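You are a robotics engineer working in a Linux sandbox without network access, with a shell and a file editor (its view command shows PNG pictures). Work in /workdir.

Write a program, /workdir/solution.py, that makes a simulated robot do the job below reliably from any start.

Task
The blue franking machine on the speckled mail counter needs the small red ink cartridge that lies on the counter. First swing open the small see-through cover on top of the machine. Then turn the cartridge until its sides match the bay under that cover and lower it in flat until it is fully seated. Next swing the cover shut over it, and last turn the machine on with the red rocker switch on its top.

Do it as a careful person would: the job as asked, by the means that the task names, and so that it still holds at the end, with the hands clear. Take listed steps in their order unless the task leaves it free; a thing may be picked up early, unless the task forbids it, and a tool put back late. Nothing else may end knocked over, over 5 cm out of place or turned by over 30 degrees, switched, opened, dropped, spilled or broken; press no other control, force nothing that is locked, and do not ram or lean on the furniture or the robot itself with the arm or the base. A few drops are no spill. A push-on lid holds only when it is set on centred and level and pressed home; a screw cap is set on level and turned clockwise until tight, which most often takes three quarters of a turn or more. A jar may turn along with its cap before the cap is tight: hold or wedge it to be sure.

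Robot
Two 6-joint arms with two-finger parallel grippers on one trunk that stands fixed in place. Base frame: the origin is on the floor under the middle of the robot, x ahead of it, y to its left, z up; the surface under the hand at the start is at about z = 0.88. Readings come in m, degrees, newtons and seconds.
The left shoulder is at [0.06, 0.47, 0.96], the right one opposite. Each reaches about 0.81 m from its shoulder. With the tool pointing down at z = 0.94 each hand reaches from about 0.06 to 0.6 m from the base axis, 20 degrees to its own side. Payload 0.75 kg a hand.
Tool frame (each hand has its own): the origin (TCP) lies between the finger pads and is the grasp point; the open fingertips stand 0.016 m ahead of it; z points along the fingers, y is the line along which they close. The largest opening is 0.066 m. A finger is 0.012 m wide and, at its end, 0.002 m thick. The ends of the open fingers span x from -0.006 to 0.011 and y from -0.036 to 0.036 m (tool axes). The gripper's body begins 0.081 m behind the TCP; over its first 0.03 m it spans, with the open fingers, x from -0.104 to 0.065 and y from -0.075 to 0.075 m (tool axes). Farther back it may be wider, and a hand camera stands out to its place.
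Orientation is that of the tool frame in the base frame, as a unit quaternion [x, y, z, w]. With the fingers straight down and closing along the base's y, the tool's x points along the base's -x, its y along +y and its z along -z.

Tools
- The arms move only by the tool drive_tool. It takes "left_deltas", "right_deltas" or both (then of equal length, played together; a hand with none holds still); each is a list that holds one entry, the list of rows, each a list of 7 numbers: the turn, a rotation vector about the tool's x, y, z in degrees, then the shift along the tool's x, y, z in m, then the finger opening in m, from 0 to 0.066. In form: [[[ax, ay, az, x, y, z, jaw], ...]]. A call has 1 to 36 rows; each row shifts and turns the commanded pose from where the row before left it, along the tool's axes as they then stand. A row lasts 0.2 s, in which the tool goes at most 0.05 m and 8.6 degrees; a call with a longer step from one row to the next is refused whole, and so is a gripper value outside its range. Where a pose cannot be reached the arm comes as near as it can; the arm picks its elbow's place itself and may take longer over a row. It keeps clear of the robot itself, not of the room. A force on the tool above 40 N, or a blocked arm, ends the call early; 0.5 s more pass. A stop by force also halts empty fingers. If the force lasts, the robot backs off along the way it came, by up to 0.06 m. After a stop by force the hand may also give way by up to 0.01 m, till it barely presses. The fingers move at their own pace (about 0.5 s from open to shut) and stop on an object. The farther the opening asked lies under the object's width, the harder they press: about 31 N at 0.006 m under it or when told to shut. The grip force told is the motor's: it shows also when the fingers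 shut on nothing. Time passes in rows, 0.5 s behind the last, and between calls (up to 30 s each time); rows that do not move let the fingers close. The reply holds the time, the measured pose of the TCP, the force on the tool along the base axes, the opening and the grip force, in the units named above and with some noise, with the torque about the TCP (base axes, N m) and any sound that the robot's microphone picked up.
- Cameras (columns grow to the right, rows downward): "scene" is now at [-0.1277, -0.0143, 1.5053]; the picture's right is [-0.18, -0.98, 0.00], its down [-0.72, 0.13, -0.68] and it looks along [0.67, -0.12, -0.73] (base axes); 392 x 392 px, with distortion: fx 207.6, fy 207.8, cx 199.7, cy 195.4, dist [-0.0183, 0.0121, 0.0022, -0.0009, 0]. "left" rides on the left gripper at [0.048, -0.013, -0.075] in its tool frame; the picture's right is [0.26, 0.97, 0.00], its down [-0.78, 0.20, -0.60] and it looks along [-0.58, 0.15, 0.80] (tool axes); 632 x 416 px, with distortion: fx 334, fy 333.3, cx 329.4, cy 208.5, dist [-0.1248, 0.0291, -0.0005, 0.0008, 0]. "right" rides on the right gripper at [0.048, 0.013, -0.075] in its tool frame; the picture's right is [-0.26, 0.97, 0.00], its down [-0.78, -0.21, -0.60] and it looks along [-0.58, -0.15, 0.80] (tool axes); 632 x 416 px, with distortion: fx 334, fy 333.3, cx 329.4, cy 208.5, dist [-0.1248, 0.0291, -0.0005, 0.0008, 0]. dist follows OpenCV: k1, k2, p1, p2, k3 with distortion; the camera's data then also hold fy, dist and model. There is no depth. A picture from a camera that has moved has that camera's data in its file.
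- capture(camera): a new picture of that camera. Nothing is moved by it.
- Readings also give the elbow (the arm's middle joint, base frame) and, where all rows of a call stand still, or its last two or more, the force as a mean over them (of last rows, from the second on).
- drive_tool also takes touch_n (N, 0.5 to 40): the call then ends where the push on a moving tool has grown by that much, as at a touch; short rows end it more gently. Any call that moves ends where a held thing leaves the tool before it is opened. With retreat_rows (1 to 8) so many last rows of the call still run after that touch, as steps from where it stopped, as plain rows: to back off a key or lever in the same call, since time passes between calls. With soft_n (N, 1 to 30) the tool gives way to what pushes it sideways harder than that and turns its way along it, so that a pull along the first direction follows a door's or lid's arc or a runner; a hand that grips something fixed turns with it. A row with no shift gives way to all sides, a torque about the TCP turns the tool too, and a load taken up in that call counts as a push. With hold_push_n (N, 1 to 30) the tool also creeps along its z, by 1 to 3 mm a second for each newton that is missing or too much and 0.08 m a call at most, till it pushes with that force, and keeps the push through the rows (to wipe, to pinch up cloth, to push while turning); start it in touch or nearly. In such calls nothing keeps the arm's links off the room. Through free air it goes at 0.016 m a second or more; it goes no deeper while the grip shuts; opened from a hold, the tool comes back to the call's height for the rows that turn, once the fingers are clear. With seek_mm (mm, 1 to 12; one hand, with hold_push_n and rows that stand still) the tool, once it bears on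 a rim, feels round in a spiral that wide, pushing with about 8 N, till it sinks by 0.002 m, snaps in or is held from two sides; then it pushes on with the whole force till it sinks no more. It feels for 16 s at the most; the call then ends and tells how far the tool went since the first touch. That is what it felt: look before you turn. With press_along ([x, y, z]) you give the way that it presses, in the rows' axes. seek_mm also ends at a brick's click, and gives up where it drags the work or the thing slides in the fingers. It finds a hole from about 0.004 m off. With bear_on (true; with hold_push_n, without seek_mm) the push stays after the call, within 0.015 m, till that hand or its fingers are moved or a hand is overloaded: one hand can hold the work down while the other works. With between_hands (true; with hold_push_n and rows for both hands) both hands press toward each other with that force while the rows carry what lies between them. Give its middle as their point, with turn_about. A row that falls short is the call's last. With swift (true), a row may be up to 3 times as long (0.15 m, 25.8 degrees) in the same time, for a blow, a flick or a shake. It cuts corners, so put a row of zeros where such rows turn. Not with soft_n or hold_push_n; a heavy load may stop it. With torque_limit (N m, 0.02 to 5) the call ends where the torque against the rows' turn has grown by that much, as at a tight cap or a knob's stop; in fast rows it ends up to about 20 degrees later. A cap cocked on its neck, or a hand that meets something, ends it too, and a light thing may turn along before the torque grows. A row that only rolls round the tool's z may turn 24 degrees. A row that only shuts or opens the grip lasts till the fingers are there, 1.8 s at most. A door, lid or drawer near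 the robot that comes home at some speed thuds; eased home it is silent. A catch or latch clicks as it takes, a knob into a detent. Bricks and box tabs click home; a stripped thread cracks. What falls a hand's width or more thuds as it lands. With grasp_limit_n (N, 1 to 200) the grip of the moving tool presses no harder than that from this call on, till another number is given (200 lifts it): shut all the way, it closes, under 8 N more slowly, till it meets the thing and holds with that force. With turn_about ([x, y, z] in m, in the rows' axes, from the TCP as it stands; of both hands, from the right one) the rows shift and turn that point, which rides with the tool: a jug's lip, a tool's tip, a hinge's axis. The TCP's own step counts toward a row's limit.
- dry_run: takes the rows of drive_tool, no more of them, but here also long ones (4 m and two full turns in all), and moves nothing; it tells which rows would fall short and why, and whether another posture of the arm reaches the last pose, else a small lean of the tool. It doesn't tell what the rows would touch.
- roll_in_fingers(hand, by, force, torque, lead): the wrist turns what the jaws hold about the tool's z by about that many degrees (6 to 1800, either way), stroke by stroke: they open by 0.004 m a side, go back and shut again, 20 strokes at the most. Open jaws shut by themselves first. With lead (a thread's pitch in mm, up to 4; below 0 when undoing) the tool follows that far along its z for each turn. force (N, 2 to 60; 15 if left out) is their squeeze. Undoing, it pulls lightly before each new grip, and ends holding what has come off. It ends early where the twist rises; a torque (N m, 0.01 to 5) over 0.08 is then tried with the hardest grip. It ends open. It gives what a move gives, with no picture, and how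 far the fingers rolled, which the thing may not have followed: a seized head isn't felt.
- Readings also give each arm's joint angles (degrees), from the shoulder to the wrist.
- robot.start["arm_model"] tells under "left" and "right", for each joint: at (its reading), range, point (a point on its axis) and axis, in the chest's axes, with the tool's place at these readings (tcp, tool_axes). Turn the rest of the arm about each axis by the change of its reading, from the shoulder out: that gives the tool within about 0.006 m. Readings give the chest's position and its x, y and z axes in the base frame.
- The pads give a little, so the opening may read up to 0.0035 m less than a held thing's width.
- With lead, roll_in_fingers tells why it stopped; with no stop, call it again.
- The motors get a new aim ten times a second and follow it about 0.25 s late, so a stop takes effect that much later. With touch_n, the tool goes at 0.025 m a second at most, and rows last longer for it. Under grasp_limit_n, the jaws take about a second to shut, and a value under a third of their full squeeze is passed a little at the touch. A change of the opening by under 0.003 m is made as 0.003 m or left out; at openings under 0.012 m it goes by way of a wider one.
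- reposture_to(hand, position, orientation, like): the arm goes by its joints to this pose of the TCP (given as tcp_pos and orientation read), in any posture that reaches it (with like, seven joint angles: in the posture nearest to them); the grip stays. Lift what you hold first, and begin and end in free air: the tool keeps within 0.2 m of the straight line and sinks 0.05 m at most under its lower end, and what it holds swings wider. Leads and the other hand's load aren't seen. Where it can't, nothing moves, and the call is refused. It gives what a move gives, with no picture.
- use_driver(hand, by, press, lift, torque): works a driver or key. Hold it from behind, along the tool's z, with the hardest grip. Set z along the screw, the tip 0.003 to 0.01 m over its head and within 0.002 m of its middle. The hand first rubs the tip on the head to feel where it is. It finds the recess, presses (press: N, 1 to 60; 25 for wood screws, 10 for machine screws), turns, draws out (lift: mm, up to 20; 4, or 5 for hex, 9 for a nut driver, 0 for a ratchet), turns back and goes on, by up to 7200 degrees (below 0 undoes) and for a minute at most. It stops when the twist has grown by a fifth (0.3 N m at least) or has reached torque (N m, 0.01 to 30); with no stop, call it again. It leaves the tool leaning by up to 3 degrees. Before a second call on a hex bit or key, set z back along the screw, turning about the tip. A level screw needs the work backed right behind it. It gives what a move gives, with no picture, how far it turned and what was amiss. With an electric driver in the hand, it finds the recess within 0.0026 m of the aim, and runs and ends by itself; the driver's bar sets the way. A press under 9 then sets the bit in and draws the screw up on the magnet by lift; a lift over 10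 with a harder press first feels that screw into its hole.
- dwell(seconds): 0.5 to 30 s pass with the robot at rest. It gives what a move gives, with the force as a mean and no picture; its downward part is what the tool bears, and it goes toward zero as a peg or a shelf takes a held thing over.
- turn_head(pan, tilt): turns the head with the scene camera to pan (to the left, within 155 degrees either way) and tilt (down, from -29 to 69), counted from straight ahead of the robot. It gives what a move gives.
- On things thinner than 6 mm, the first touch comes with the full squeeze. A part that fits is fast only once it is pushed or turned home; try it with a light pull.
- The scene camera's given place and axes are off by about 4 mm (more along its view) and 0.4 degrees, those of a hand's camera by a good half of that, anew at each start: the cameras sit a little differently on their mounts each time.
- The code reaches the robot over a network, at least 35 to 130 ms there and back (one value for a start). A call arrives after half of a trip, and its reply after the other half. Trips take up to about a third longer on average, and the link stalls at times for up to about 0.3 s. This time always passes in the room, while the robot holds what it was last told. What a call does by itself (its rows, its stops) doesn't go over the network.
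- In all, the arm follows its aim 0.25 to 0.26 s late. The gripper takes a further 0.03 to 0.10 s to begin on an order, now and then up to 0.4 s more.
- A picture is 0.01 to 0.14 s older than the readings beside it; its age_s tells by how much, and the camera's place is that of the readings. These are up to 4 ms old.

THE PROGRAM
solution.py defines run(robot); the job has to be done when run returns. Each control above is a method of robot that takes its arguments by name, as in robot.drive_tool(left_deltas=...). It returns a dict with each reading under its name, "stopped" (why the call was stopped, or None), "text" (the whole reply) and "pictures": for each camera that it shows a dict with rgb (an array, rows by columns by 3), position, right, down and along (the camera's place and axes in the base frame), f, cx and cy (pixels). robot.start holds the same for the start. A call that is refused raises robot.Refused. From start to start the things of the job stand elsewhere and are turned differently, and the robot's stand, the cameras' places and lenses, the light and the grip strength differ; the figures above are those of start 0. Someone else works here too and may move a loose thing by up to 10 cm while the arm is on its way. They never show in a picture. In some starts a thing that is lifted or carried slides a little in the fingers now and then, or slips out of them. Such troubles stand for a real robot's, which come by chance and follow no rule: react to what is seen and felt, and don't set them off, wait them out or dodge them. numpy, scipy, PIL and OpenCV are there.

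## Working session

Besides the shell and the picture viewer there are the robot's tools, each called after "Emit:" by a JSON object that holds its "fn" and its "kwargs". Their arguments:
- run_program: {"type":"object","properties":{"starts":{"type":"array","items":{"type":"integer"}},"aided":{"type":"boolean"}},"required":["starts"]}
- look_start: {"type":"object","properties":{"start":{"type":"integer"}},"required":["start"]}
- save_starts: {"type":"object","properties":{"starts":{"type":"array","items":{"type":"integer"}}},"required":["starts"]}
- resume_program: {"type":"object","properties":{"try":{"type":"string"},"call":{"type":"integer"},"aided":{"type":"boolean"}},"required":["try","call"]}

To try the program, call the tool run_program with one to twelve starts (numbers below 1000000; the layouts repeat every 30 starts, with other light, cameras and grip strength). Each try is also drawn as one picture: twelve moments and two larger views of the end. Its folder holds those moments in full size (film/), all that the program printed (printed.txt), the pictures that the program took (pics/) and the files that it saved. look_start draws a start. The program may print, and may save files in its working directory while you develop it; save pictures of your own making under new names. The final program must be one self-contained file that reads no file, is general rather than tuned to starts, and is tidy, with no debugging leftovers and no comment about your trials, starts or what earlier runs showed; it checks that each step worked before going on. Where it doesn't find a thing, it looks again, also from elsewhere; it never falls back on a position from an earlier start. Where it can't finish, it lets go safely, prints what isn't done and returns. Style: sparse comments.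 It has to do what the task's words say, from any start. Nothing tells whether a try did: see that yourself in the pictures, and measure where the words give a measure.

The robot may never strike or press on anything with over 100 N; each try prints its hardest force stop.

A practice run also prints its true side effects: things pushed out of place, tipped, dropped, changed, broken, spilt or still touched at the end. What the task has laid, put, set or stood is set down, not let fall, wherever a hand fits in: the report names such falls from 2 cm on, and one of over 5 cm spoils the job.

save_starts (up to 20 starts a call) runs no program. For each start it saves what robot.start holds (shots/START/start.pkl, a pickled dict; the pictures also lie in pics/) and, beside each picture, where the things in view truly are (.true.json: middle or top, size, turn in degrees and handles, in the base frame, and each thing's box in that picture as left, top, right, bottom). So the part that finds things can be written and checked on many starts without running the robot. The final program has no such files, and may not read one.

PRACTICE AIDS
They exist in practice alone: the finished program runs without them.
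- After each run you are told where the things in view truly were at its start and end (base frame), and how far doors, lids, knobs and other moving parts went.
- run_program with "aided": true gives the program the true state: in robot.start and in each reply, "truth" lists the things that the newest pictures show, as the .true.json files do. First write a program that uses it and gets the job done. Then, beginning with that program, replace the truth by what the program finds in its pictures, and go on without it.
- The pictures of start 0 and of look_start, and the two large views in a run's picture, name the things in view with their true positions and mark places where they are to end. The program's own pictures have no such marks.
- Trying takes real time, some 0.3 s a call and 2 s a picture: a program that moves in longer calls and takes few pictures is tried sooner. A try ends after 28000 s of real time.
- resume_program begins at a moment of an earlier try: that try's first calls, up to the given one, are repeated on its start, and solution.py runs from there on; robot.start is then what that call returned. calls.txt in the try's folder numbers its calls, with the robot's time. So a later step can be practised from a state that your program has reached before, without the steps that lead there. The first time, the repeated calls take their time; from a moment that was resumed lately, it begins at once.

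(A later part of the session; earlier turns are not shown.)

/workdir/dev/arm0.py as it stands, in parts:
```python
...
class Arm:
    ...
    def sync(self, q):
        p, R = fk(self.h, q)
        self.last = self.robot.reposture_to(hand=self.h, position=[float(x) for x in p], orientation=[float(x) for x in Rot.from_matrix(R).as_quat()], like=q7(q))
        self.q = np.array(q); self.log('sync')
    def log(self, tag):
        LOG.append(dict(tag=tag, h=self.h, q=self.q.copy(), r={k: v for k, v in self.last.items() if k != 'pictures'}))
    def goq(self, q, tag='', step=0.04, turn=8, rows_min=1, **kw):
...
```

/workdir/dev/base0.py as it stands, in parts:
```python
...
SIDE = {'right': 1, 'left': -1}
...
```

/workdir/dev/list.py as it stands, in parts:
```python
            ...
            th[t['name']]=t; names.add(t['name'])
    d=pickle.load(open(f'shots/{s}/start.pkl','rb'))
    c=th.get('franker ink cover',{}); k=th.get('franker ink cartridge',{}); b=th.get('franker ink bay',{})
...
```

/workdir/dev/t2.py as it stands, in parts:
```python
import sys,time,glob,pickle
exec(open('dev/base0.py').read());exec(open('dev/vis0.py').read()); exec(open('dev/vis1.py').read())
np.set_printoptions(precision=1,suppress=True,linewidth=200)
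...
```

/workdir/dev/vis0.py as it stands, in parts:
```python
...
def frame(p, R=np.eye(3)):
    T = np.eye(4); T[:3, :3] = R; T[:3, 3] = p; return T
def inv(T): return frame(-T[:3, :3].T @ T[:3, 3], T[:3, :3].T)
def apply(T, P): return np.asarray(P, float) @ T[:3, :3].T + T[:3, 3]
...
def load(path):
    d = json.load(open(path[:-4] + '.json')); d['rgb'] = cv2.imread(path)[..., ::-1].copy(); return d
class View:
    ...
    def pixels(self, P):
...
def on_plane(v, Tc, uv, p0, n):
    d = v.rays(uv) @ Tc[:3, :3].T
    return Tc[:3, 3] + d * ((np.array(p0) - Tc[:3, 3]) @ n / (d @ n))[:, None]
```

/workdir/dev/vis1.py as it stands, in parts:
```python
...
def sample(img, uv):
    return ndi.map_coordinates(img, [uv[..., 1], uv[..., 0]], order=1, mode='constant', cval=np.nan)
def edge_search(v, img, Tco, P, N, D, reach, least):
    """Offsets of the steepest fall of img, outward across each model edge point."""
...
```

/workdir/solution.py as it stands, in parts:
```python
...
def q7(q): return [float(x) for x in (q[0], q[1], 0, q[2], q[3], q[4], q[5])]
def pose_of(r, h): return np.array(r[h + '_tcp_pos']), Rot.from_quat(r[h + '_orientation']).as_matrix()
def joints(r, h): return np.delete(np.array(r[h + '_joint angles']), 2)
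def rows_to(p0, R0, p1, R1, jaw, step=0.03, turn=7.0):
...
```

View /workdir/dev/m.png

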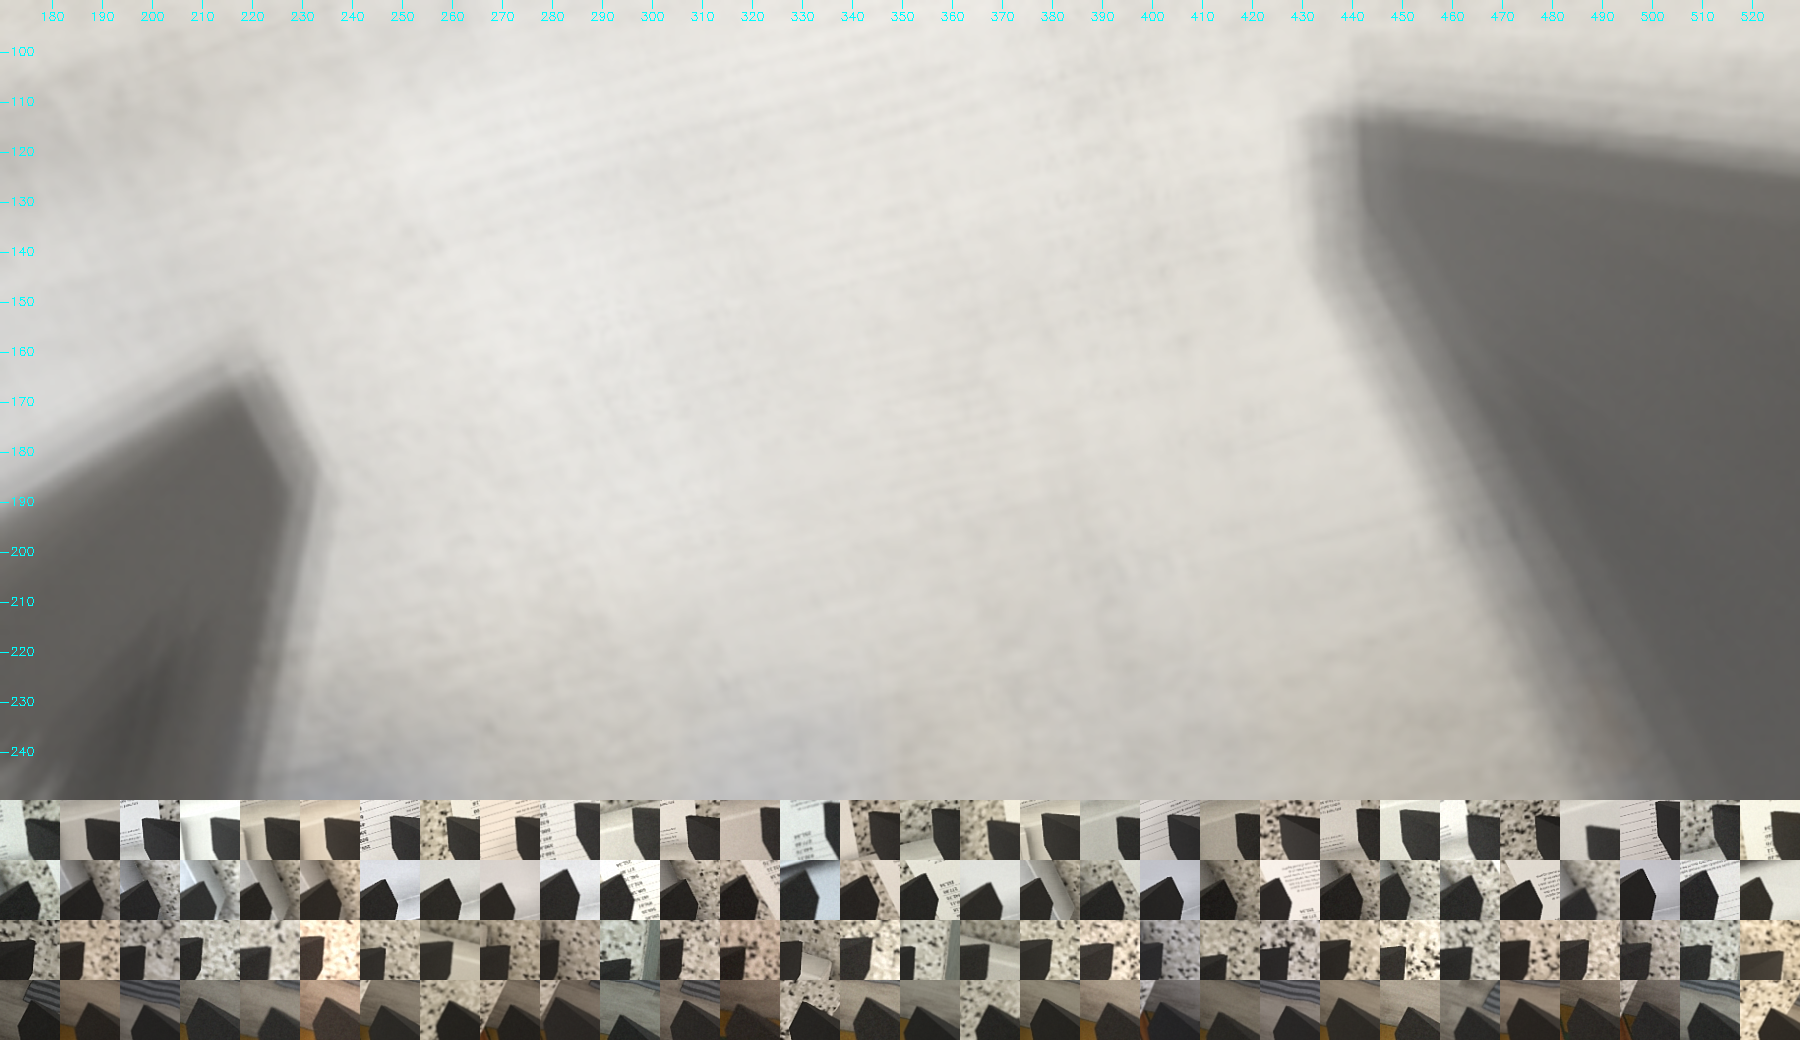

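```bash
cd /workdir; cat > dev/t3.py <<'E'
exec(open('dev/base0.py').read());exec(open('dev/vis0.py').read()); exec(open('dev/vis1.py').read())
np.set_printoptions(precision=4,suppress=True,linewidth=200)
def mount(h):
    s=SIDE[h]; return frame([.0477,s*.0126,-.0752],Rot.from_euler('ZYZ',[-s*165.16,36.62,-90],degrees=True).as_matrix())
views=[(h,View(pickle.load(open(f'shots/{s}/start.pkl','rb'))['pictures'][h])) for s in range(30) for h in SIDE]
v=views[0][1]
print(on_plane(v,mount('right'),[(437,112),(438,142),(496,248),(528,122)],[0,.033,0],[0,1,0]))
print(on_plane(v,mount('right'),[(218.5,162),(231,184),(217,248),(170,190)],[0,-.033,0],[0,1,0]))
def model(p):
    a,b,c=np.array([p[0],.033,p[1]]),np.array([p[2],.033,p[3]]),np.array([p[4],.033,-.01])
    d,e=np.array([p[0],.033+p[5],p[1]]),np.array([p[6],p[7],-.01])
    P,N,D=[],[],[]
    for s in (1,-1):
        m=np.array([1,s,1])
        for u,w,n in ((a,b,(0,-1,1)),(b,c,(-1,-1,0)),(d,e,(1,0,1))):
            t=np.linspace(.15,.85,10)[:,None]
            P.append((u+(w-u)*t)*m); N.append(np.tile(n*m,(10,1))); D.append(np.tile((w-u)*m/np.linalg.norm(w-u),(10,1)))
    return map(np.vstack,(P,N,D))
p=np.array([.006,.016,-.005,.016,-.012,.001,.017,.04]); ts=np.zeros((60,3))
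def fit_t(v,h,P,N,D,t,first):
    img=-np.log(cv2.GaussianBlur(v.rgb.mean(2),(0,0),1)+30) if first else -cv2.GaussianBlur(v.rgb.mean(2),(0,0),.8)
    if first:
        g=np.arange(-.006,.0061,.00075); G=np.array([(a,b,c) for a in g for b in g for c in g])
        M=inv(mount(h)); Nn=N/np.linalg.norm(N,axis=1)[:,None]
        a=v.pixels(apply(M,P)); n=edge_search(v,img,M,P,N,D,2,0)[1]
        uv=v.pixels(apply(M,P[None]-G[:,None]))
        t=G[np.argmax(np.clip(sample(img,uv-2.5*n)-sample(img,uv+2.5*n),-.5,.5).sum(1))]
    uv,n,ok,m=edge_search(v,img,inv(frame(t)@mount(h)),P,N,D,4,.1 if first else 6)
    return t,uv,n,ok
for it in range(4):
    P,N,D=model(p); obs=[]
    for i,(h,v) in enumerate(views):
        ts[i],uv,n,ok=fit_t(v,h,P,N,D,ts[i],it<2); obs.append((uv,n,ok))
    def res(x):
        P,_,_=model(x[:8]); t=x[8:].reshape(-1,3)
        return np.concatenate([np.sum((v.pixels(apply(inv(frame(t[i])@mount(h)),P))-obs[i][0])*obs[i][1],1)*obs[i][2] for i,(h,v) in enumerate(views)]+[t.mean(0)*1e4,(x[:8]-p)*100])
    r=least_squares(res,np.r_[p,ts.ravel()],loss='soft_l1',f_scale=.7,x_scale=.001,max_nfev=12)
    p=r.x[:8]; ts=r.x[8:].reshape(-1,3); print(p,ts.std(0),abs(ts).max(0),np.median(abs(r.fun)),np.percentile(abs(r.fun),90))
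print(ts[:2], np.sort([np.mean(abs(r.fun[i*60:i*60+60])<1) for i in range(60)])[:10])
E
python3 dev/t3.py
```

```text
[[ 0.0089  0.033   0.013 ]
 [-0.0016  0.033   0.0151]
 [-0.0035  0.033  -0.0287]
 [ 0.0266  0.033  -0.0365]]
[[ 0.0092 -0.033   0.0147]
 [ 0.0003 -0.033   0.0155]
 [-0.0045 -0.033  -0.0097]
 [ 0.0177 -0.033  -0.0133]]
[ 0.0061  0.0161 -0.004   0.016  -0.0082 -0.0024  0.0166  0.0137] [0.0021 0.0017 0.0033] [0.0056 0.0053 0.009 ] 0.494820853569057 2.137002001125871
[ 0.0068  0.0158 -0.0036  0.0158 -0.0076  0.0026  0.0174  0.019 ] [0.0019 0.0015 0.0026] [0.0061 0.0037 0.0071] 0.3118344199441927 1.4754536197521617
[ 0.0071  0.0159 -0.0031  0.016  -0.0074  0.0029  0.0178  0.0184] [0.0019 0.0015 0.0026] [0.0055 0.0037 0.0075] 0.5130596734703609 1.959199415233095
[ 0.0085  0.016  -0.0016  0.0161 -0.006   0.0024  0.0193  0.0187] [0.0019 0.0015 0.0026] [0.0049 0.0037 0.0075] 0.5283730773362071 2.0048801061920187
[[ 0.0021  0.0008 -0.0021]
 [-0.0024 -0.0014  0.0003]] [0.2667 0.45   0.5167 0.5833 0.6    0.6167 0.6333 0.65   0.65   0.65  ]
```

```bash
cd /workdir; python3 - <<'E'
s=open('dev/t3.py').read()
a=s.index('def model(p)'); b=s.index('def fit_t')
s=s[:a]+'''def model(p,h):
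    P,N,D=[],[],[]
    for s,o in zip((SIDE[h],-SIDE[h]),p.reshape(2,4,2)):
        o=np.insert(o,1,s*.033,1)
        for u,w in zip(o,o[1:]):
            d=(w-u)/np.linalg.norm(w-u)
            P.append(u+(w-u)*np.linspace(.15,.85,10)[:,None]); N.append(np.tile([d[2],0,-d[0]],(10,1))); D.append(np.tile(d,(10,1)))
    return map(np.vstack,(P,N,D))
p=np.array([.0177,-.012,.0089,.0135,-.0016,.0151,-.003,-.01, .0177,-.012,.0092,.0147,.0003,.0155,-.0045,-.01]); ts=np.zeros((60,3))
'''+s[b:]
a=s.index('for it in range(4)')
s=s[:a]+'''for it in range(5):
    obs=[]
    for i,(h,v) in enumerate(views):
        ts[i],uv,n,ok=fit_t(v,h,*model(p,h),ts[i],it<3); obs.append((uv,n,ok))
    def res(x):
        P={h:list(model(x[:16],h))[0] for h in SIDE}; t=x[16:].reshape(-1,3)
        return np.concatenate([np.sum((v.pixels(apply(inv(frame(t[i])@mount(h)),P[h]))-obs[i][0])*obs[i][1],1)*obs[i][2] for i,(h,v) in enumerate(views)]+[t.mean(0)*1e5,(x[:16]-p)*300])
    r=least_squares(res,np.r_[p,ts.ravel()],loss='soft_l1',f_scale=.7,x_scale=.001,max_nfev=25)
    p=r.x[:16]; ts=r.x[16:].reshape(-1,3); print(ts.mean(0),ts.std(0),abs(ts).max(0),np.median(abs(r.fun)),np.percentile(abs(r.fun),90))
print(p.round(4).tolist())
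print(ts[:2], np.sort([np.mean(abs(r.fun[i*60:i*60+60])<1) for i in range(60)])[:10])
print(ts[::2].mean(0),ts[1::2].mean(0), (ts[::2]@mount('right')[:3,:3]).std(0),(ts[1::2]@mount('left')[:3,:3]).std(0))
'''
open('dev/t3.py','w').write(s)
E
python3 dev/t3.py | tail -9
```

```text
[ 0.      0.0002 -0.    ] [0.0017 0.0016 0.0024] [0.0041 0.0037 0.0052] 0.1717125718159686 0.5397965662457022
[ 0.      0.0002 -0.    ] [0.0017 0.0016 0.0024] [0.0041 0.0038 0.0051] 0.17883975843130423 0.5538388114922853
[ 0.      0.0002 -0.    ] [0.0017 0.0016 0.0024] [0.0041 0.0037 0.0051] 0.17812352942946563 0.5544194381098558
[ 0.      0.0002 -0.    ] [0.0017 0.0015 0.0024] [0.0041 0.0036 0.005 ] 0.17274026050582247 0.5470314783454441
[-0.      0.0002 -0.    ] [0.0017 0.0015 0.0024] [0.0041 0.0037 0.005 ] 0.1717673645078759 0.5439850724899081
[0.0168, -0.0061, 0.0085, 0.0174, -0.0023, 0.0178, -0.0046, -0.009, 0.0177, -0.0125, 0.0092, 0.0153, -0.0011, 0.0153, -0.0063, -0.0094]
[[ 0.0021  0.0006 -0.0023]
 [-0.0015 -0.0012  0.0005]] [0.45   0.5167 0.8667 0.8833 0.9167 0.95   0.95   0.95   0.95   0.9667]
[-0.     -0.0002 -0.0002] [0.     0.0007 0.0002] [0.0012 0.0012 0.0031] [0.0015 0.0014 0.0023]
```

```bash
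cd /workdir; mkdir -p src; cat > src/a_geometry.py <<'E'
"""Loads the ink cartridge into the franking machine and switches the machine on.

Poses are 4 x 4 matrices (or stacks of them), lengths metres, angles degrees.
The machine's frame sits on the middle of the bay's floor, x away from the robot, z up.
"""
import itertools

import cv2
import numpy as np
from scipy import ndimage
from scipy.spatial.transform import Rotation

X, Y, Z = 0, 1, 2


class Trouble(Exception):
    """A step could not be done."""


# ---------------------------------------------------------------- geometry

def shift(x, y=None, z=None):
    p = np.asarray(x, float) if y is None else np.stack(np.broadcast_arrays(x, y, z), -1)
    pose = np.tile(np.eye(4), p.shape[:-1] + (1, 1))
    pose[..., :3, 3] = p
    return pose


def spin(axis, degrees):
    angle = np.radians(degrees)
    i, j = (axis + 1) % 3, (axis + 2) % 3
    pose = np.tile(np.eye(4), np.shape(angle) + (1, 1))
    pose[..., i, i] = pose[..., j, j] = np.cos(angle)
    pose[..., j, i] = np.sin(angle)
    pose[..., i, j] = -np.sin(angle)
    return pose


def placed(position, rotation):
    pose = shift(position)
    pose[..., :3, :3] = rotation.as_matrix()
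    return pose


def twist(motion):
    """Pose from a rotation vector and a shift."""
    return placed(motion[..., 3:], Rotation.from_rotvec(motion[..., :3], degrees=True))


def untwist(pose):
    return np.concatenate([Rotation.from_matrix(pose[..., :3, :3]).as_rotvec(degrees=True), pose[..., :3, 3]], -1)


inv = np.linalg.inv


def between(start, end):
    return untwist(inv(start) @ end)


def apply(pose, points):
    return np.asarray(points, float) @ np.swapaxes(pose[..., :3, :3], -1, -2) + pose[..., None, :3, 3]


def unit(vectors):
    return vectors / np.linalg.norm(vectors, axis=-1, keepdims=True)


def grid(*axes):
    return np.stack(np.meshgrid(*axes, indexing='ij'), -1).reshape(-1, len(axes)).astype(float)


def leaning(pitch, heading=0.0):
    """Tool leaning forward from straight down, its camera on the upper side."""
    return spin(Z, heading) @ spin(Y, 180 - np.asarray(pitch, float)) @ spin(Z, 180)


E
cat > src/b_things.py <<'E'
# ---------------------------------------------------------------- the robot and the things

SIDE = {'right': 1, 'left': -1}
UPPER_ARM, FOREARM, HAND, ELBOW_CRANK = 0.3059, 0.3, 0.1997, 11.31
JOINT_LOW = np.array([-175, -104, 2, -175, -105, -175.0])
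JOINT_HIGH = np.array([175, 70, 178, 175, 126, 175.0])
OPEN = 0.066
TIP = shift(0.004, 0, 0.016)
# (x, z) outlines of the fingertips as the hand camera sees them: the nearer, the farther
FINGER_OUTLINES = (((0.0168, -0.0061), (0.0085, 0.0174), (-0.0023, 0.0178), (-0.0046, -0.009)),
                   ((0.0177, -0.0125), (0.0092, 0.0153), (-0.0011, 0.0153), (-0.0063, -0.0094)))

COUNTER_Z = 0.88
BAY_FLOOR_Z = COUNTER_Z + 0.139
RIM = 0.036
HINGE = np.array([0.0265, 0, 0.039])
COVER_LENGTH, COVER_WIDTH = 0.061, 0.066
ROCKER = np.array([0.015, 0.13, -0.003])
CARTRIDGE = np.array([0.04, 0.048, 0.033])
SLOPE = spin(Y, -22.5)
# bright rectangles on the machine: pose, half length, half width
KEYPAD = [(shift(0.0125 + 0.019 * row, 0.078 + 0.02 * column, 0.001), 0.0076, 0.0076)
          for row, column in [*itertools.product((1, 0, -1), repeat=2), (-2, 0)]]
FRONT_KEYS = [(shift(-0.1124, y, -0.024) @ SLOPE, 0.01, 0.019) for y in (0.1, 0.055, 0.01, -0.04)]
DISPLAY = (shift(-0.074, 0.055, -0.0117) @ SLOPE, 0.0122, 0.0627)


def shoulder(side):
    return np.array([0.06, -0.47 * side, 0.96])


def links(side, q):
    """Frames of the elbow, the wrist and the tool."""
    q = np.moveaxis(q, -1, 0)
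    elbow = (shift(shoulder(side)) @ spin(Z, side * q[0]) @ spin(Y, q[1] + ELBOW_CRANK)
             @ shift(0, 0, UPPER_ARM) @ spin(Y, q[2] - ELBOW_CRANK))
    wrist = elbow @ shift(0, 0, FOREARM) @ spin(Z, side * q[3])
    return elbow, wrist, wrist @ spin(Y, q[4]) @ spin(Z, side * q[5]) @ shift(0, 0, HAND)


def forward(side, q):
    return links(side, q)[2]


def inverse(side, pose):
    """Joint angles with the wrist bent downward; NaN where the pose is out of reach."""
    x, y, z = np.moveaxis(pose[..., :3, 3] - HAND * pose[..., :3, Z] - shoulder(side), -1, 0)
    span = np.sqrt(x * x + y * y + z * z)
    waist, tilt = np.degrees(np.arctan2(y, x)), np.degrees(np.arctan2(np.hypot(x, y), z))
    with np.errstate(invalid='ignore'):
        upper = tilt - np.degrees(np.arccos((UPPER_ARM ** 2 + span ** 2 - FOREARM ** 2) / (2 * UPPER_ARM * span)))
        lower = tilt + np.degrees(np.arccos((FOREARM ** 2 + span ** 2 - UPPER_ARM ** 2) / (2 * FOREARM * span)))
    rest = spin(Y, -lower) @ spin(Z, -waist) @ pose
    return np.stack([side * waist, upper - ELBOW_CRANK, lower - upper + ELBOW_CRANK,
                     side * np.degrees(np.arctan2(rest[..., 1, 2], rest[..., 0, 2])),
                     np.degrees(np.arccos(np.clip(rest[..., 2, 2], -1, 1))),
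                     side * np.degrees(np.arctan2(rest[..., 2, 1], -rest[..., 2, 0]))], -1)


def camera_mount(side):
    return shift(0.0477, 0.0126 * side, -0.0752) @ spin(Z, -165.16 * side) @ spin(Y, 36.62) @ spin(Z, -90)


E
cat > src/c_vision.py <<'E'
# ---------------------------------------------------------------- seeing

class View:
    """One picture with its camera."""

    def __init__(self, picture):
        self.rgb = cv2.GaussianBlur(np.asarray(picture['rgb'], np.float32), (0, 0), 0.7)
        axes = np.array([picture['right'], picture['down'], picture['along']], float).T
        self.pose = placed(picture['position'], Rotation.from_matrix(axes))
        self.focal = np.array([picture['f'], picture.get('fy', picture['f'])])
        self.centre = np.array([picture['cx'], picture['cy']])
        self.dist = np.array(picture.get('dist', np.zeros(5)), float)
        self.white = np.percentile(self.rgb[::3, ::3].min(2), 97)
        pale = self.rgb[::3, ::3][self.rgb[::3, ::3].min(2) > 0.6 * self.white]
        balanced = self.rgb * (pale.mean() / np.median(pale, 0) / self.white)
        self.red, self.green, self.blue = np.moveaxis(balanced.astype(np.float32), -1, 0).copy()

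    def pixels(self, points):
        """Where points, given in the camera's axes, lie in the picture."""
        depth = np.maximum(points[..., Z], 1e-3)
        x, y = points[..., X] / depth, points[..., Y] / depth
        k1, k2, p1, p2, k3 = self.dist
        r = x * x + y * y
        radial = 1 + r * (k1 + r * (k2 + r * k3))
        return np.stack([x * radial + 2 * p1 * x * y + p2 * (r + 2 * x * x),
                         y * radial + 2 * p2 * x * y + p1 * (r + 2 * y * y)], -1) * self.focal + self.centre

    def read(self, image, points):
        return sample(image, self.pixels(points))

    def at_height(self, camera, pixel, height):
        matrix = np.array([[self.focal[0], 0, self.centre[0]], [0, self.focal[1], self.centre[1]], [0, 0, 1]])
        flat = cv2.undistortPoints(np.array([[pixel]], float), matrix, self.dist).ravel()
        ray = camera[:3, :3] @ [*flat, 1]
        return camera[:3, 3] + ray * (height - camera[Z, 3]) / min(ray[Z], -1e-3)


def sample(image, pixels):
    """Interpolated values, NaN outside the picture."""
    return ndimage.map_coordinates(image, [pixels[..., 1], pixels[..., 0]], order=1, cval=np.nan)


def blobs(mask, least):
    """Centres and areas of a mask's patches, the largest first."""
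    _, _, stats, centres = cv2.connectedComponentsWithStats(mask.astype(np.uint8))
    areas = stats[1:, cv2.CC_STAT_AREA]
    return [(centres[i + 1], areas[i]) for i in np.argsort(-areas) if areas[i] >= least]


def edge(start, end, outward, count, margin=0.15):
    """Rows of point, outward direction and direction along, for points on a straight edge."""
    start, end = np.asarray(start, float), np.asarray(end, float)
    points = start + (end - start) * np.linspace(margin, 1 - margin, count)[:, None]
    return np.stack(np.broadcast_arrays(points, outward, unit(end - start)), 1)


def rectangle(pose, length, width, spacing=0.004):
    corners = apply(pose, [(length, width, 0), (-length, width, 0), (-length, -width, 0), (length, -width, 0)])
    sides = []
    for start, end in zip(corners, np.roll(corners, -1, 0)):
        size = np.linalg.norm(end - start)
        outward = np.cross(unit(end - start), pose[:3, Z])
        sides.append(edge(start, end, outward, int(np.clip(size / spacing, 2, 10)), min(0.003 / size, 0.3)))
    return np.vstack(sides)


def edge_pixels(view, pose, edges):
    """Places of edge points in the picture, and the outward normals there."""
    here, outside, onward = (view.pixels(apply(pose, edges[:, 0] + 1e-4 * step)) for step in (0, edges[:, 1], edges[:, 2]))
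    normal = unit((onward - here)[:, ::-1] * [1, -1] + 1e-12)
    return here, normal * np.sign(np.sum(normal * (outside - here), 1) + 1e-12)[:, None]


def find_edges(view, pose, image, edges, least, width, reach):
    """Steepest fall of the image outward across each edge point, within reach pixels."""
    here, normal = edge_pixels(view, pose, edges)
    steps = np.arange(-reach - 1.5, reach + 1.6, 0.5)
    across = here[:, None] + normal[:, None] * steps[:, None]
    along = (normal[:, ::-1] * [1, -1])[:, None]
    profile = np.mean([sample(image, across + k * along) for k in np.arange(-width, width + 0.1, 1.5)], 0)
    fall = np.nan_to_num(profile[:, :-4] - profile[:, 4:])
    best = np.argmax(fall[:, 1:-1] * (1 - 0.3 * (steps[3:-3] / reach) ** 2), 1) + 1
    before, peak, after = (fall[np.arange(len(best)), best + k] for k in (-1, 0, 1))
    offset = steps[best + 2] + 0.25 * np.clip((after - before) / np.maximum(2 * peak - before - after, 1e-9), -2, 2)
    return here + normal * offset[:, None], normal, (peak > least) & np.isfinite(profile).all(1)


class Fit:
    """Pose of a thing in the camera's axes, fitted to its edges and held to a prior.

    outline(pose) lists the visible edges as (image, edges, least fall, half width, pixel error).
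    """

    def __init__(self, view, outline, pose, prior, spread, reaches):
        information = inv(spread)
        motion = between(prior, pose)
        probes = np.vstack([np.zeros(6), np.diag([1e-2] * 3 + [1e-5] * 3)])
        for reach in reaches:
            parts = outline(prior @ twist(motion))
            found = [find_edges(view, prior @ twist(motion), *part[:4], reach) for part in parts]
            target, normal, seen = (np.concatenate(column) for column in zip(*found))
            points = np.vstack([part[1][:, 0] for part in parts])
            error = np.concatenate([np.broadcast_to(part[4], len(part[1])) for part in parts])
            for _ in range(4):
                misses = np.sum((view.pixels(apply(prior @ twist(motion + probes), points)) - target) * normal, -1)
                slope = (misses[1:] - misses[0]) / probes.sum(1)[1:, None]
                weight = seen / error ** 2 / (1 + (misses[0] / (0.3 * reach * error)) ** 2)
                self.spread = inv(information + (slope * weight) @ slope.T)
                motion = motion - self.spread @ (information @ motion + (slope * weight) @ misses[0])
        self.pose = prior @ twist(motion)
        self.matches = int(np.sum(seen & (np.abs(misses[0]) < 1.2 * error)))
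        self.share = self.matches / len(points)
        self.surprise = motion @ information @ motion


def find_machine(view):
    """The machine's pose from the scene camera, or None."""
    total = view.red + view.green + view.blue + 0.15
    blue = np.clip((view.blue - view.red) / total / 0.15, 0, 1)
    pale = np.clip(view.green, 0, 0.8) * (1 - blue)
    warm = np.clip((view.red - view.blue) / total / 0.2, 0, 1)
    body = np.vstack([grid([-0.042, 0.062], np.linspace(-0.055, 0.155, 8), [-0.005]),
                      grid([-0.02, 0.01, 0.04], [-0.055, 0.155], [-0.005]),
                      grid([-0.134], np.linspace(-0.055, 0.12, 8), [-0.05])])
    keys = np.vstack([apply(pose, grid([0], np.linspace(-0.6, 0.6, 1 + int(width / 0.008)) * width, [0]))
                      for pose, _, width in FRONT_KEYS[:3] + [DISPLAY]] + [[key[0][:3, 3] for key in KEYPAD]])
    accents = np.vstack([apply(FRONT_KEYS[3][0], grid([0], [-0.01, 0, 0.01], [0])), ROCKER + [0, 0, 0.005]])

    def score(poses):
        seen = inv(view.pose) @ poses
        return sum(np.nan_to_num(view.read(image, apply(seen, points))).mean(-1)
                   for image, points in ((blue, body), (pale, keys), (warm, accents))) / 3

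    best, best_score = None, 0.55
    patches = cv2.morphologyEx((blue > 0.8).astype(np.uint8), cv2.MORPH_CLOSE, np.ones((5, 5)))
    for centre, _ in blobs(patches, 100)[:6]:
        middle = view.at_height(view.pose, centre, BAY_FLOOR_Z - 0.03)
        pose = shift(middle[X] + 0.04, middle[Y] - 0.04, BAY_FLOOR_Z)
        for step, turn in ((0.008, 5), (0.002, 1.2), (0.0007, 0.4)):
            tries = grid(np.arange(-6, 7) * step, np.arange(-6, 7) * step, np.arange(-4, 5) * turn)
            poses = pose @ shift(tries[:, 0], tries[:, 1], 0) @ spin(Z, tries[:, 2])
            scores = score(poses)
            pose = poses[np.argmax(scores)]
        if scores.max() > best_score:
            best, best_score = pose, scores.max()
    return best


KEY_EDGES = np.vstack([rectangle(*key) for key in KEYPAD + FRONT_KEYS])
DISPLAY_EDGES = rectangle(*DISPLAY)


def fit_machine(view, prior, spread, search):
    """The machine in a hand camera, looked for up to search degrees from the prior."""
    def outline(pose):
        sight = unit(inv(pose)[:3, 3] - KEY_EDGES[:, 0])
        flank_shows = np.sum(sight * KEY_EDGES[:, 1], 1) > 0.1
        return [(view.red, KEY_EDGES, 0.07, 1.5, np.where(flank_shows, 2.5, 0.8)), (view.red, DISPLAY_EDGES, 0.07, 1.5, 0.8)]

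    image = np.log(cv2.GaussianBlur(view.red, (0, 0), 1.0) + 0.12)
    edges = np.vstack([KEY_EDGES, DISPLAY_EDGES])[::3]
    angles = np.arange(-search, search + 0.1, 0.75)
    turns = twist(grid(angles, angles, [0], [0], [0], [0]))
    starts = []
    for roll, depth in itertools.product(np.arange(-(search // 4), search // 4 + 1) * 3.5, (-0.012, 0, 0.012)):
        poses = turns @ shift(0, 0, depth) @ spin(Z, roll) @ prior
        inside, outside = (view.read(image, apply(poses, edges[:, 0] + k * edges[:, 1])) for k in (-0.002, 0.002))
        scores = np.nan_to_num(np.clip(inside - outside, -0.6, 0.6)).sum(1)
        starts.append((scores.max(), poses[np.argmax(scores)]))
    starts.sort(key=lambda start: -start[0])
    fits = [Fit(view, outline, pose, prior, spread, (7, 5, 3, 2, 2)) for _, pose in starts[:4]]
    return max(fits, key=lambda fit: fit.matches - 0.3 * fit.surprise)


def fit_fingers(view, side):
    """The hand camera's true mount from the open fingertips, or None."""
    edges = []
    for sign, corners in zip((side, -side), FINGER_OUTLINES):
        corners = np.insert(corners, 1, sign * OPEN / 2, 1)
        edges += [edge(a, b, np.cross([0, 1, 0], unit(b - a)), 10) for a, b in zip(corners, corners[1:])]
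    edges = np.vstack(edges)
    prior = inv(camera_mount(side))
    dark = -np.log(view.red + view.green + view.blue + 0.4)
    normal = edge_pixels(view, prior, edges)[1]
    poses = prior @ shift(grid(*[np.arange(-0.007, 0.0071, 0.001)] * 3))
    places = view.pixels(apply(poses, edges[:, 0]))
    contrast = np.clip(sample(dark, places - 3 * normal) - sample(dark, places + 3 * normal), -0.4, 0.4)
    fit = Fit(view, lambda _: [(-view.green, edges, 0.03, 3, 1.0)], poses[np.argmax(contrast.sum(1))],
              prior, np.diag([1e-4] * 3 + [0.003 ** 2] * 3), (4, 3, 2))
    return inv(fit.pose) if fit.share > 0.75 else None


E
cat > dev/t4.py <<'E'
import pickle,json,time,glob
for f in 'a_geometry b_things c_vision'.split(): exec(open(f'src/{f}.py').read())
np.set_printoptions(precision=1,suppress=True,linewidth=200)
for s in range(30):
    d=pickle.load(open(f'shots/{s}/start.pkl','rb')); t=time.time()
    b=[t for t in json.load(open(f'shots/{s}/pics/000_scene.true.json'))['things'] if 'bay' in t['name']][0]['top']
    M=find_machine(View(d['pictures']['scene']))
    out=[]
    for h in SIDE:
        m=fit_fingers(View(d['pictures'][h]),SIDE[h]); out.append(None if m is None else (m-camera_mount(SIDE[h]))[:3,3]*1e3)
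    print(s,None if M is None else ((M[:3,3]-b)*1e3,round(untwist(M)[2],1)),*out,'%.1f'%(time.time()-t))
E
python3 dev/t4.py
```

```text
0 (array([-3.2, -3.6,  0. ]), np.float64(0.0)) [ 2.1  0.6 -2.3] [-1.5 -1.2  0.6] 0.3
1 (array([ 0.5, 10.4,  0. ]), np.float64(-1.6)) [ 2.9  0.3 -4.4] [-1.8  0.9  3.7] 0.2
2 (array([-6.3,  2.5,  0. ]), np.float64(0.4)) [ 2.5  1.3 -3.8] [-0.1  0.9  2. ] 0.3
3 (array([-5.4, -0.9,  0. ]), np.float64(-0.4)) [0.3 0.1 1.7] [-0.9  2.6 -0.3] 0.2
4 (array([-13.4,   1. ,   0. ]), np.float64(0.0)) [0.2 1.7 1.6] [-0.7 -0.8  3.4] 0.2
5 (array([-4.7, 10.1,  0. ]), np.float64(-1.2)) [ 2.4  0.7 -3.8] [-2.5  1.6  2.1] 0.3
6 (array([1.1, 3.2, 0. ]), np.float64(0.8)) [ 0.3 -0.1  0.5] [0.8 1.1 0.9] 0.2
7 (array([1.9, 4.7, 0. ]), np.float64(0.0)) [ 1.7  0.3 -2.8] [-1.2 -0.6  0.6] 0.3
8 (array([ 5.6, -4.4,  0. ]), np.float64(-0.8)) [-0.7 -0.6  4.5] [-1.  -0.6  2.8] 0.3
9 (array([-11.7,  -1.2,   0. ]), np.float64(0.4)) [-2.4 -1.9 -0. ] None 0.2
10 (array([-13.2,   9.2,   0. ]), np.float64(0.8)) [-2.3 -0.6  2.2] [ 4.2 -0.4 -0.2] 0.2
11 (array([4.7, 6. , 0. ]), np.float64(0.8)) [ 0.9  0.6 -1.2] [-1.5  1.8  2. ] 0.3
12 (array([3.7, 2.5, 0. ]), np.float64(0.4)) [-2.5 -2.4  3.8] [ 1.4  1.6 -1. ] 0.2
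13 (array([-2.5, -8.7,  0. ]), np.float64(-0.8)) [-3.8 -3.3  4.2] [-1.1  2.   2. ] 0.2
14 (array([-13.8,  -8.2,   0. ]), np.float64(-0.8)) [-0.1 -0.3 -1.4] [-1.4  0.1 -0.9] 0.2
15 (array([-3.9,  7.7,  0. ]), np.float64(0.0)) [-1.3 -0.9  0.1] [0.3 3.5 3.3] 0.3
16 (array([2.4, 1.6, 0. ]), np.float64(-0.4)) [ 2.8  0.1 -2.4] [-0.9 -0.1  2.5] 0.2
17 (array([6.6, 9.5, 0. ]), np.float64(-0.8)) [-0.1  1.8 -0.7] [-0.4  0.3 -2. ] 0.2
18 (array([6.9, 1.8, 0. ]), np.float64(0.8)) [ 1.2 -2.   0.3] [-0.3 -0.7  0.1] 0.2
19 (array([-7.5, -2.4,  0. ]), np.float64(0.4)) [ 1.7 -0.4 -3.7] [ 2.4  3.4 -5. ] 0.2
20 (array([-3.3,  4.2,  0. ]), np.float64(0.4)) [-1.  -1.1  3.2] [3.  0.7 0.3] 0.2
21 (array([1. , 1.1, 0. ]), np.float64(0.0)) [ 0.1  2.6 -1.3] [ 0.2 -0.1  1.6] 0.2
22 (array([ 4.4, -0.6,  0. ]), np.float64(0.4)) [-0.9 -2.3  0. ] [ 0.4  1.1 -3.4] 0.2
23 (array([-2.8, -0.7,  0. ]), np.float64(-0.4)) [-1.3  2.3 -1.4] [-0.6  0.4  3.8] 0.2
24 (array([-8.6,  2.3,  0. ]), np.float64(0.0)) [ 1.8 -0.1 -4.4] [ 0.5 -0.6  1.1] 0.2
25 (array([11.6,  1.8,  0. ]), np.float64(0.4)) [ 0.6 -1.6  0.7] [ 0.3  1.  -2.9] 0.2
26 (array([ 5.4, -4.5,  0. ]), np.float64(-0.4)) [2.8 1.3 0.4] [ 0.   1.3 -2.3] 0.3
27 (array([-3.8,  8.5,  0. ]), np.float64(0.4)) [-3.7 -1.7  2.1] [ 0.   0.1 -0.8] 0.2
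28 (array([-9.4,  1.4,  0. ]), np.float64(0.0)) [-2.1 -1.2 -0.3] [ 1.4  0.3 -2.5] 0.2
29 (array([-14.3,   0.6,   0. ]), np.float64(0.0)) [-1.8  0.1  2.9] [ 1.8 -3.5 -1.6] 0.2
```

```bash
cd /workdir; cat > src/d_arm.py <<'E'
# ---------------------------------------------------------------- moving

def slopes(function, at, steps):
    """Jacobian of a pose-valued function, as twists in the pose's own axes."""
    return (between(function(at), function(at + np.diag(steps))) / np.asarray(steps)[:, None]).T


def strain(q):
    """Cost of a run of postures: infinite beyond the limits, rising near full stretch."""
    room = np.minimum(q - JOINT_LOW, JOINT_HIGH - q).min(-1)
    bend = q[..., 2] - ELBOW_CRANK
    fine = (room > 6) & (bend > 12) & (q[..., 4] > 14)
    cost = np.maximum(30 - bend, 0) / 8 + np.maximum(25 - q[..., 4], 0) / 10 + np.maximum(14 - room, 0) / 8
    jumps = np.abs(np.diff(q, axis=-2, prepend=q[..., :1, :])).max(-1) > 90
    return np.where(fine & ~jumps, cost, np.inf).max(-1)


class Arm:
    """One arm, steered by its true pose: the readings plus errors that the hand camera has shown."""

    def __init__(self, robot, name):
        self.robot, self.name, self.side = robot, name, SIDE[name]
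        self.mount, self.mount_known = camera_mount(self.side), False
        self.error = np.zeros(9)
        self.doubt = np.diag([1.5, 0.7, 0.7, 3, 3, 3, 0.01, 0.01, 0.01]) ** 2
        # how far each joint rests from its command after turning forward, and backward
        self.lag = np.array([[-0.2, 0.15, -0.15, -0.3, -0.2, -0.4], [0.2, 2.25, 0.85, 0.3, 0.4, 0.4]])
        self.jaw = OPEN
        self.command = None
        self.take(robot.start)
        self.home = self.q.copy()
        self.calibrate(View(robot.start['pictures'][name]))

    def take(self, reply):
        joints = np.delete(np.array(reply[f'{self.name}_joint angles'], float), 2)
        read = placed(reply[f'{self.name}_tcp_pos'], Rotation.from_quat(reply[f'{self.name}_orientation']))
        scale = np.array([0.15] * 3 + [0.0002] * 3)
        slope = slopes(lambda q: forward(self.side, q), joints, [0.01] * 6) / scale[:, None]
        miss = between(forward(self.side, joints), read) / scale
        self.q = joints + np.linalg.solve(slope.T @ slope + np.eye(6) / 0.1 ** 2, slope.T @ miss)
        self.width = reply[f'{self.name}_width']
        self.reply = reply

    def calibrate(self, view):
        if not self.mount_known and self.width > OPEN - 0.001:
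            mount = fit_fingers(view, self.side)
            if mount is not None:
                self.mount, self.mount_known = mount, True

    def pose(self, q=None, error=None):
        error = self.error if error is None else error
        return shift(error[..., 6:]) @ forward(self.side, (self.q if q is None else q) + error[..., :6])

    def joints_for(self, poses):
        return inverse(self.side, shift(-self.error[6:]) @ poses) - self.error[:6]

    def capture(self):
        view = View(self.robot.capture(camera=self.name)['pictures'][self.name])
        self.calibrate(view)
        return view

    def expect(self, thing, slack=np.zeros(6)):
        """Where the hand camera should see a thing, how surely, and how that bears on the arm's errors."""
        def seen(error):
            return inv(self.pose(error=error) @ self.mount) @ thing
        slope = slopes(seen, self.error, [0.01] * 6 + [1e-5] * 3)
        spread = slope @ self.doubt @ slope.T + np.diag(np.square(slack) + np.square([0.2] * 3 + [0.0005] * 3))
        return seen(self.error), spread, self.doubt @ slope.T @ inv(spread)

    def learn(self, fit, thing, slack=np.zeros(6)):
        """Corrects the arm's errors by a fit of a thing whose pose is known up to slack."""
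        _, spread, gain = self.expect(thing, slack)
        for _ in range(4):
            self.error = self.error + gain @ between(inv(self.pose() @ self.mount) @ thing, fit.pose)
        self.doubt = self.doubt - gain @ (spread - fit.spread) @ gain.T

    def anchor(self):
        """Makes the commanded pose known, by commanding the place where the arm rests."""
        q = self.q - self.lag.mean(0)
        pose = forward(self.side, q)
        self.take(self.robot.reposture_to(hand=self.name, position=pose[:3, 3].tolist(),
                                          orientation=Rotation.from_matrix(pose[:3, :3]).as_quat().tolist(),
                                          like=np.insert(q, 2, 0).tolist()))
        self.command = q

    def send(self, commands):
        """Plays one row for each commanded posture; False if the robot stopped on the way."""
        poses = forward(self.side, np.vstack([self.command, commands]))
        rows = [[*map(float, row), self.jaw] for row in between(poses[:-1], poses[1:])]
        for first in range(0, len(rows), 36):
            self.take(self.robot.drive_tool(**{f'{self.name}_deltas': [rows[first:first + 36]]}))
            if self.reply['stopped']:
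                self.command = None
                return False
        self.command = commands[-1]
        return True

    def grip(self, opening):
        if self.command is None:
            self.anchor()
        self.jaw = float(opening)
        self.send(np.tile(self.command, (3, 1)))

    def follow(self, postures, step=0.02, free=True):
        """Runs through postures, leading each joint by its friction. In free air the friction is learnt too."""
        if self.command is None:
            self.anchor()
        if not np.isfinite(postures).all():
            raise Trouble(f'a place is out of the {self.name} arm\'s reach')
        start = self.q
        path = self.paced(np.vstack([start, postures]), step)
        lag = start - self.command
        commands = []
        for turn, q in zip(np.diff(np.vstack([start, path]), axis=0), path):
            wanted = lag - 8 * turn
            lag = np.clip(wanted, *self.lag)
            commands.append(q - lag)
        done = self.send(self.paced(np.vstack([self.command, commands]), 0.04, each=True))
        travel = np.abs(self.q - start)
        noise = np.minimum(travel / 40, 1) * [0.4, 0.4, 0.4, 1.2, 1.2, 1.2] + 0.03
        self.doubt = self.doubt + np.diag([*noise, *[0.0002] * 3]) ** 2
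        if done and free:
            change = np.where(wanted != lag, self.q - self.command - lag, 0)
            side = np.array([wanted < lag, wanted > lag])
            self.lag = self.lag + np.clip(change, -0.7, 0.7) * np.where(side, 0.8, 0.5 * (travel > 3))
            self.lag[1] = np.maximum(self.lag[1], self.lag[0] + 0.1)
        return done

    def paced(self, corners, step, each=False):
        """Postures along a polyline, one a row, slowing toward its end; with each, no corner is skipped."""
        fine = np.linspace(corners[:-1], corners[1:], 9, axis=1)
        poses = forward(self.side, fine)
        moves = between(poses[:, :-1].reshape(-1, 4, 4), poses[:, 1:].reshape(-1, 4, 4))
        rows = np.maximum(np.linalg.norm(moves[:, 3:], axis=1) / step, np.linalg.norm(moves[:, :3], axis=1) / min(7, 350 * step))
        if each:
            counts = np.ceil(8 * rows.reshape(-1, 8).max(1) + 1e-9).astype(int)
            return np.vstack([np.linspace(a, b, n + 1)[1:] for a, b, n in zip(corners, corners[1:], counts)])
        along = np.r_[0, np.cumsum(rows + 1e-9)]
        marks = np.linspace(0, along[-1], int(along[-1]) + 2)
        if len(marks) > 2:
            marks = np.r_[marks[:-1], marks[-2] + (marks[-1] - marks[-2]) * np.array([0.55, 0.85, 1])]
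        track = np.vstack([corners[0], fine[:, 1:].reshape(-1, 6)])
        return np.stack([np.interp(marks[1:], along, joint) for joint in track.T], 1)

    def trace(self, poses, step=0.008, free=True):
        """Moves the tool in straight lines through poses."""
        poses = np.concatenate([[self.pose()], np.reshape(poses, (-1, 4, 4))])
        line = [a @ twist(np.linspace(0, 1, 5)[1:, None] * between(a, b)) for a, b in zip(poses, poses[1:])]
        return self.follow(self.joints_for(np.concatenate(line)), step, free)

    def miss(self, pose):
        """Distance and angle by which the tool is off a pose."""
        off = between(self.pose(), pose)
        return np.linalg.norm(off[3:]), np.linalg.norm(off[:3])

    def settle(self, pose, within=0.001):
        for _ in range(5):
            distance, angle = self.miss(pose)
            if distance < within and angle < 800 * within:
                return True
            self.trace(pose)
        return False


E
cat > dev/log.py <<'E'
import pickle, time
np.set_printoptions(precision=1, suppress=True, linewidth=200)
LOG = []
class Spy:
    def __init__(self, robot):
        self.r = robot; self.start = robot.start; self.Refused = robot.Refused; self.n = 0
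    def __getattr__(self, name):
        def call(**kw):
            out = getattr(self.r, name)(**kw); self.n += 1
            if out.get('stopped'): print('   !! stopped', self.n, name, out['stopped'])
            for line in out['text'].split('\n'):
                if name != 'capture' and not any(line.startswith(k) for k in ('time', 'left', 'right', 'chest', 'head')): print('   ..', self.n, line[:200])
            self.out = out
            return out
        return call
def truth_of(out, key):
    return next((t for t in out.get('truth', []) if key in t['name']), {})
E
cat > dev/exp3.py <<'E'
def run(robot):
    robot = Spy(robot)
    M = find_machine(View(robot.start['pictures']['scene']))
    arm = Arm(robot, 'right' if M[Y, 3] < 0 else 'left')
    def look(tag, search=3):
        v = arm.capture()
        prior, S, _ = arm.expect(M)
        fit = fit_machine(v, prior, S, search)
        before = arm.pose(); arm.learn(fit, M)
        print(robot.n, tag, 'matches', fit.matches, 'surprise %.1f' % fit.surprise, 'corr', (arm.pose() - before)[:3, 3] * 1e3, between(before, arm.pose())[:3], 'cover', truth_of(robot.out, 'cover').get('now'), 'sw', truth_of(robot.out, 'switch').get('now'))
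        LOG.append(dict(tag=tag, pic=robot.out['pictures'][arm.name], fit=fit.pose, truth=robot.out.get('truth'), mount=arm.mount))
    def rep(tag, T):
        print(robot.n, tag, 'miss', (arm.pose() - T)[:3, 3] * 1e3, between(T, arm.pose())[:3], 'F', arm.reply[arm.name + '_wrist_force'])
    head = 8 * arm.side
    view = M @ shift(-0.085, 0.02, 0.095) @ leaning(62, head)
    q = arm.joints_for(view)
    up = np.array([0, -10, 0, 0, 0, 0])
    arm.follow([arm.q + up, q + up, q], 0.04); rep('view', view)
    look('first', 9)
    print(arm.error[:6], arm.error[6:] * 1e3)
    arm.settle(view); rep('view', view); look('second')
    corner = inv(shift(0.009, 0, 0.016))
    at = lambda x, z, pitch=70: M @ shift(x, 0, z) @ leaning(pitch, head) @ corner
    arm.grip(0)
    T = at(-0.05, 0.027); arm.trace(T, 0.015); rep('pre', T); arm.settle(T); rep('pre', T); look('pre')
    arm.settle(T); rep('pre', T)
    T = at(-0.029, 0.027); arm.trace(T, 0.005, False); rep('under', T); look('under')
    def arc(a, r): return at(HINGE[0] - r * np.cos(np.radians(a)), HINGE[2] + r * np.sin(np.radians(a)))
    for a0, a1 in ((-10, 0), (0, 10), (10, 30), (30, 60)):
        Ts = [arc(a, 0.055 - a * 0.0001) for a in np.linspace(a0, a1, 4)[1:]]
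        arm.trace(Ts, 0.005, False); rep(f'arc{a1}', Ts[-1]); look(f'arc{a1}')
    T = arc(45, 0.048); arm.trace(T, 0.005, False); rep('back', T); look('back')
    for a0, a1 in ((45, 85), (85, 103)):
        Ts = [arc(a, 0.055 - a * 0.0001) for a in np.linspace(a0, a1, 4)[1:]]
        arm.trace(Ts, 0.005, False); rep(f'arc{a1}', Ts[-1]); look(f'arc{a1}')
    arm.trace(view, 0.015); arm.grip(OPEN); look('open')
    for p, pitch, h in (((-0.05, 0.0, 0.075), 45, 0), ((-0.07, 0.06, 0.1), 65, -12), ((-0.06, -0.05, 0.1), 65, 14), ((-0.1, 0.0, 0.09), 80, 8)):
        T = M @ shift(*p) @ leaning(pitch, h * arm.side); arm.trace(T, 0.015); rep('v', T); look('open')
    arm.trace(view, 0.015); arm.grip(0)
    low = inv(shift(-0.003, 0, 0.008))
    def arc2(a, r, pitch=60): return M @ shift(HINGE[0] - r * np.cos(np.radians(a)), 0, HINGE[2] + r * np.sin(np.radians(a))) @ leaning(pitch, head) @ low
    arm.trace([arc2(60, 0.08), arc2(100, 0.075)], 0.015); T = arc2(100, 0.075); arm.settle(T); rep('over', T); look('over')
    T = arc2(100, 0.059); arm.trace(T, 0.004, False); rep('on', T); look('on')
    for a0, a1 in ((100, 85), (85, 65), (65, 40), (40, 15), (15, 0), (0, -6)):
        Ts = [arc2(a, 0.059) for a in np.linspace(a0, a1, 4)[1:]]
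        arm.trace(Ts, 0.005, False); rep(f'arc{a1}', Ts[-1]); look(f'shut{a1}')
    arm.trace(view, 0.015); arm.grip(OPEN); look('shut')
    pickle.dump(LOG, open('log.pkl', 'wb'))
E
cat src/a_*.py src/b_*.py src/c_*.py src/d_*.py dev/log.py dev/exp3.py > solution.py
cat > dev/fake.py <<'E'
import pickle, sys
src=open('/workdir/solution.py').read(); exec(src)
class Fake:
    class Refused(Exception): pass
    def __init__(s,n):
        s.start=pickle.load(open(f'/workdir/shots/{n}/start.pkl','rb')); s.T={h:placed(s.start[h+'_tcp_pos'],Rotation.from_quat(s.start[h+'_orientation'])) for h in SIDE}; s.w={h:.066 for h in SIDE}
    def rep(s):
        r=dict(stopped=None,text='time',pictures=s.start['pictures'])
        for h in SIDE:
            q=inverse(SIDE[h],s.T[h])+[0,1.2,.35,0,.1,0]; T=forward(SIDE[h],q); assert np.isfinite(q).all()
            r[h+'_joint angles']=np.insert(q,2,0); r[h+'_tcp_pos']=T[:3,3]; r[h+'_orientation']=Rotation.from_matrix(T[:3,:3]).as_quat(); r[h+'_width']=s.w[h]; r[h+'_wrist_force']=[0,0,0]
        return r
    def reposture_to(s,hand,position,orientation,like): s.T[hand]=placed(position,Rotation.from_quat(orientation)); return s.rep()
    def capture(s,camera): return s.rep()
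    def drive_tool(s,**kw):
        for h in SIDE:
            for row in kw.get(h+'_deltas',[[]])[0]:
                assert np.linalg.norm(row[:3])<8.6 and np.linalg.norm(row[3:6])<.05,row
                s.T[h]=s.T[h]@twist(np.array(row[:6])); s.w[h]=row[6]
        return s.rep()
Arm.learn=lambda *a,**k:None
run(Fake(int(sys.argv[1])))
E
cd /tmp && python3 /workdir/dev/fake.py 1 | tail -3
```

```text
57 arc-6 miss [ 0.2 -0.2 -0.3] [ 0.  0. -0.] F [0, 0, 0]
58 shut-6 matches 26 surprise 1.7 corr [0. 0. 0.] [-0.  0.  0.] cover None sw None
61 shut matches 60 surprise 1.5 corr [0. 0. 0.] [-0. -0.  0.] cover None sw None
```

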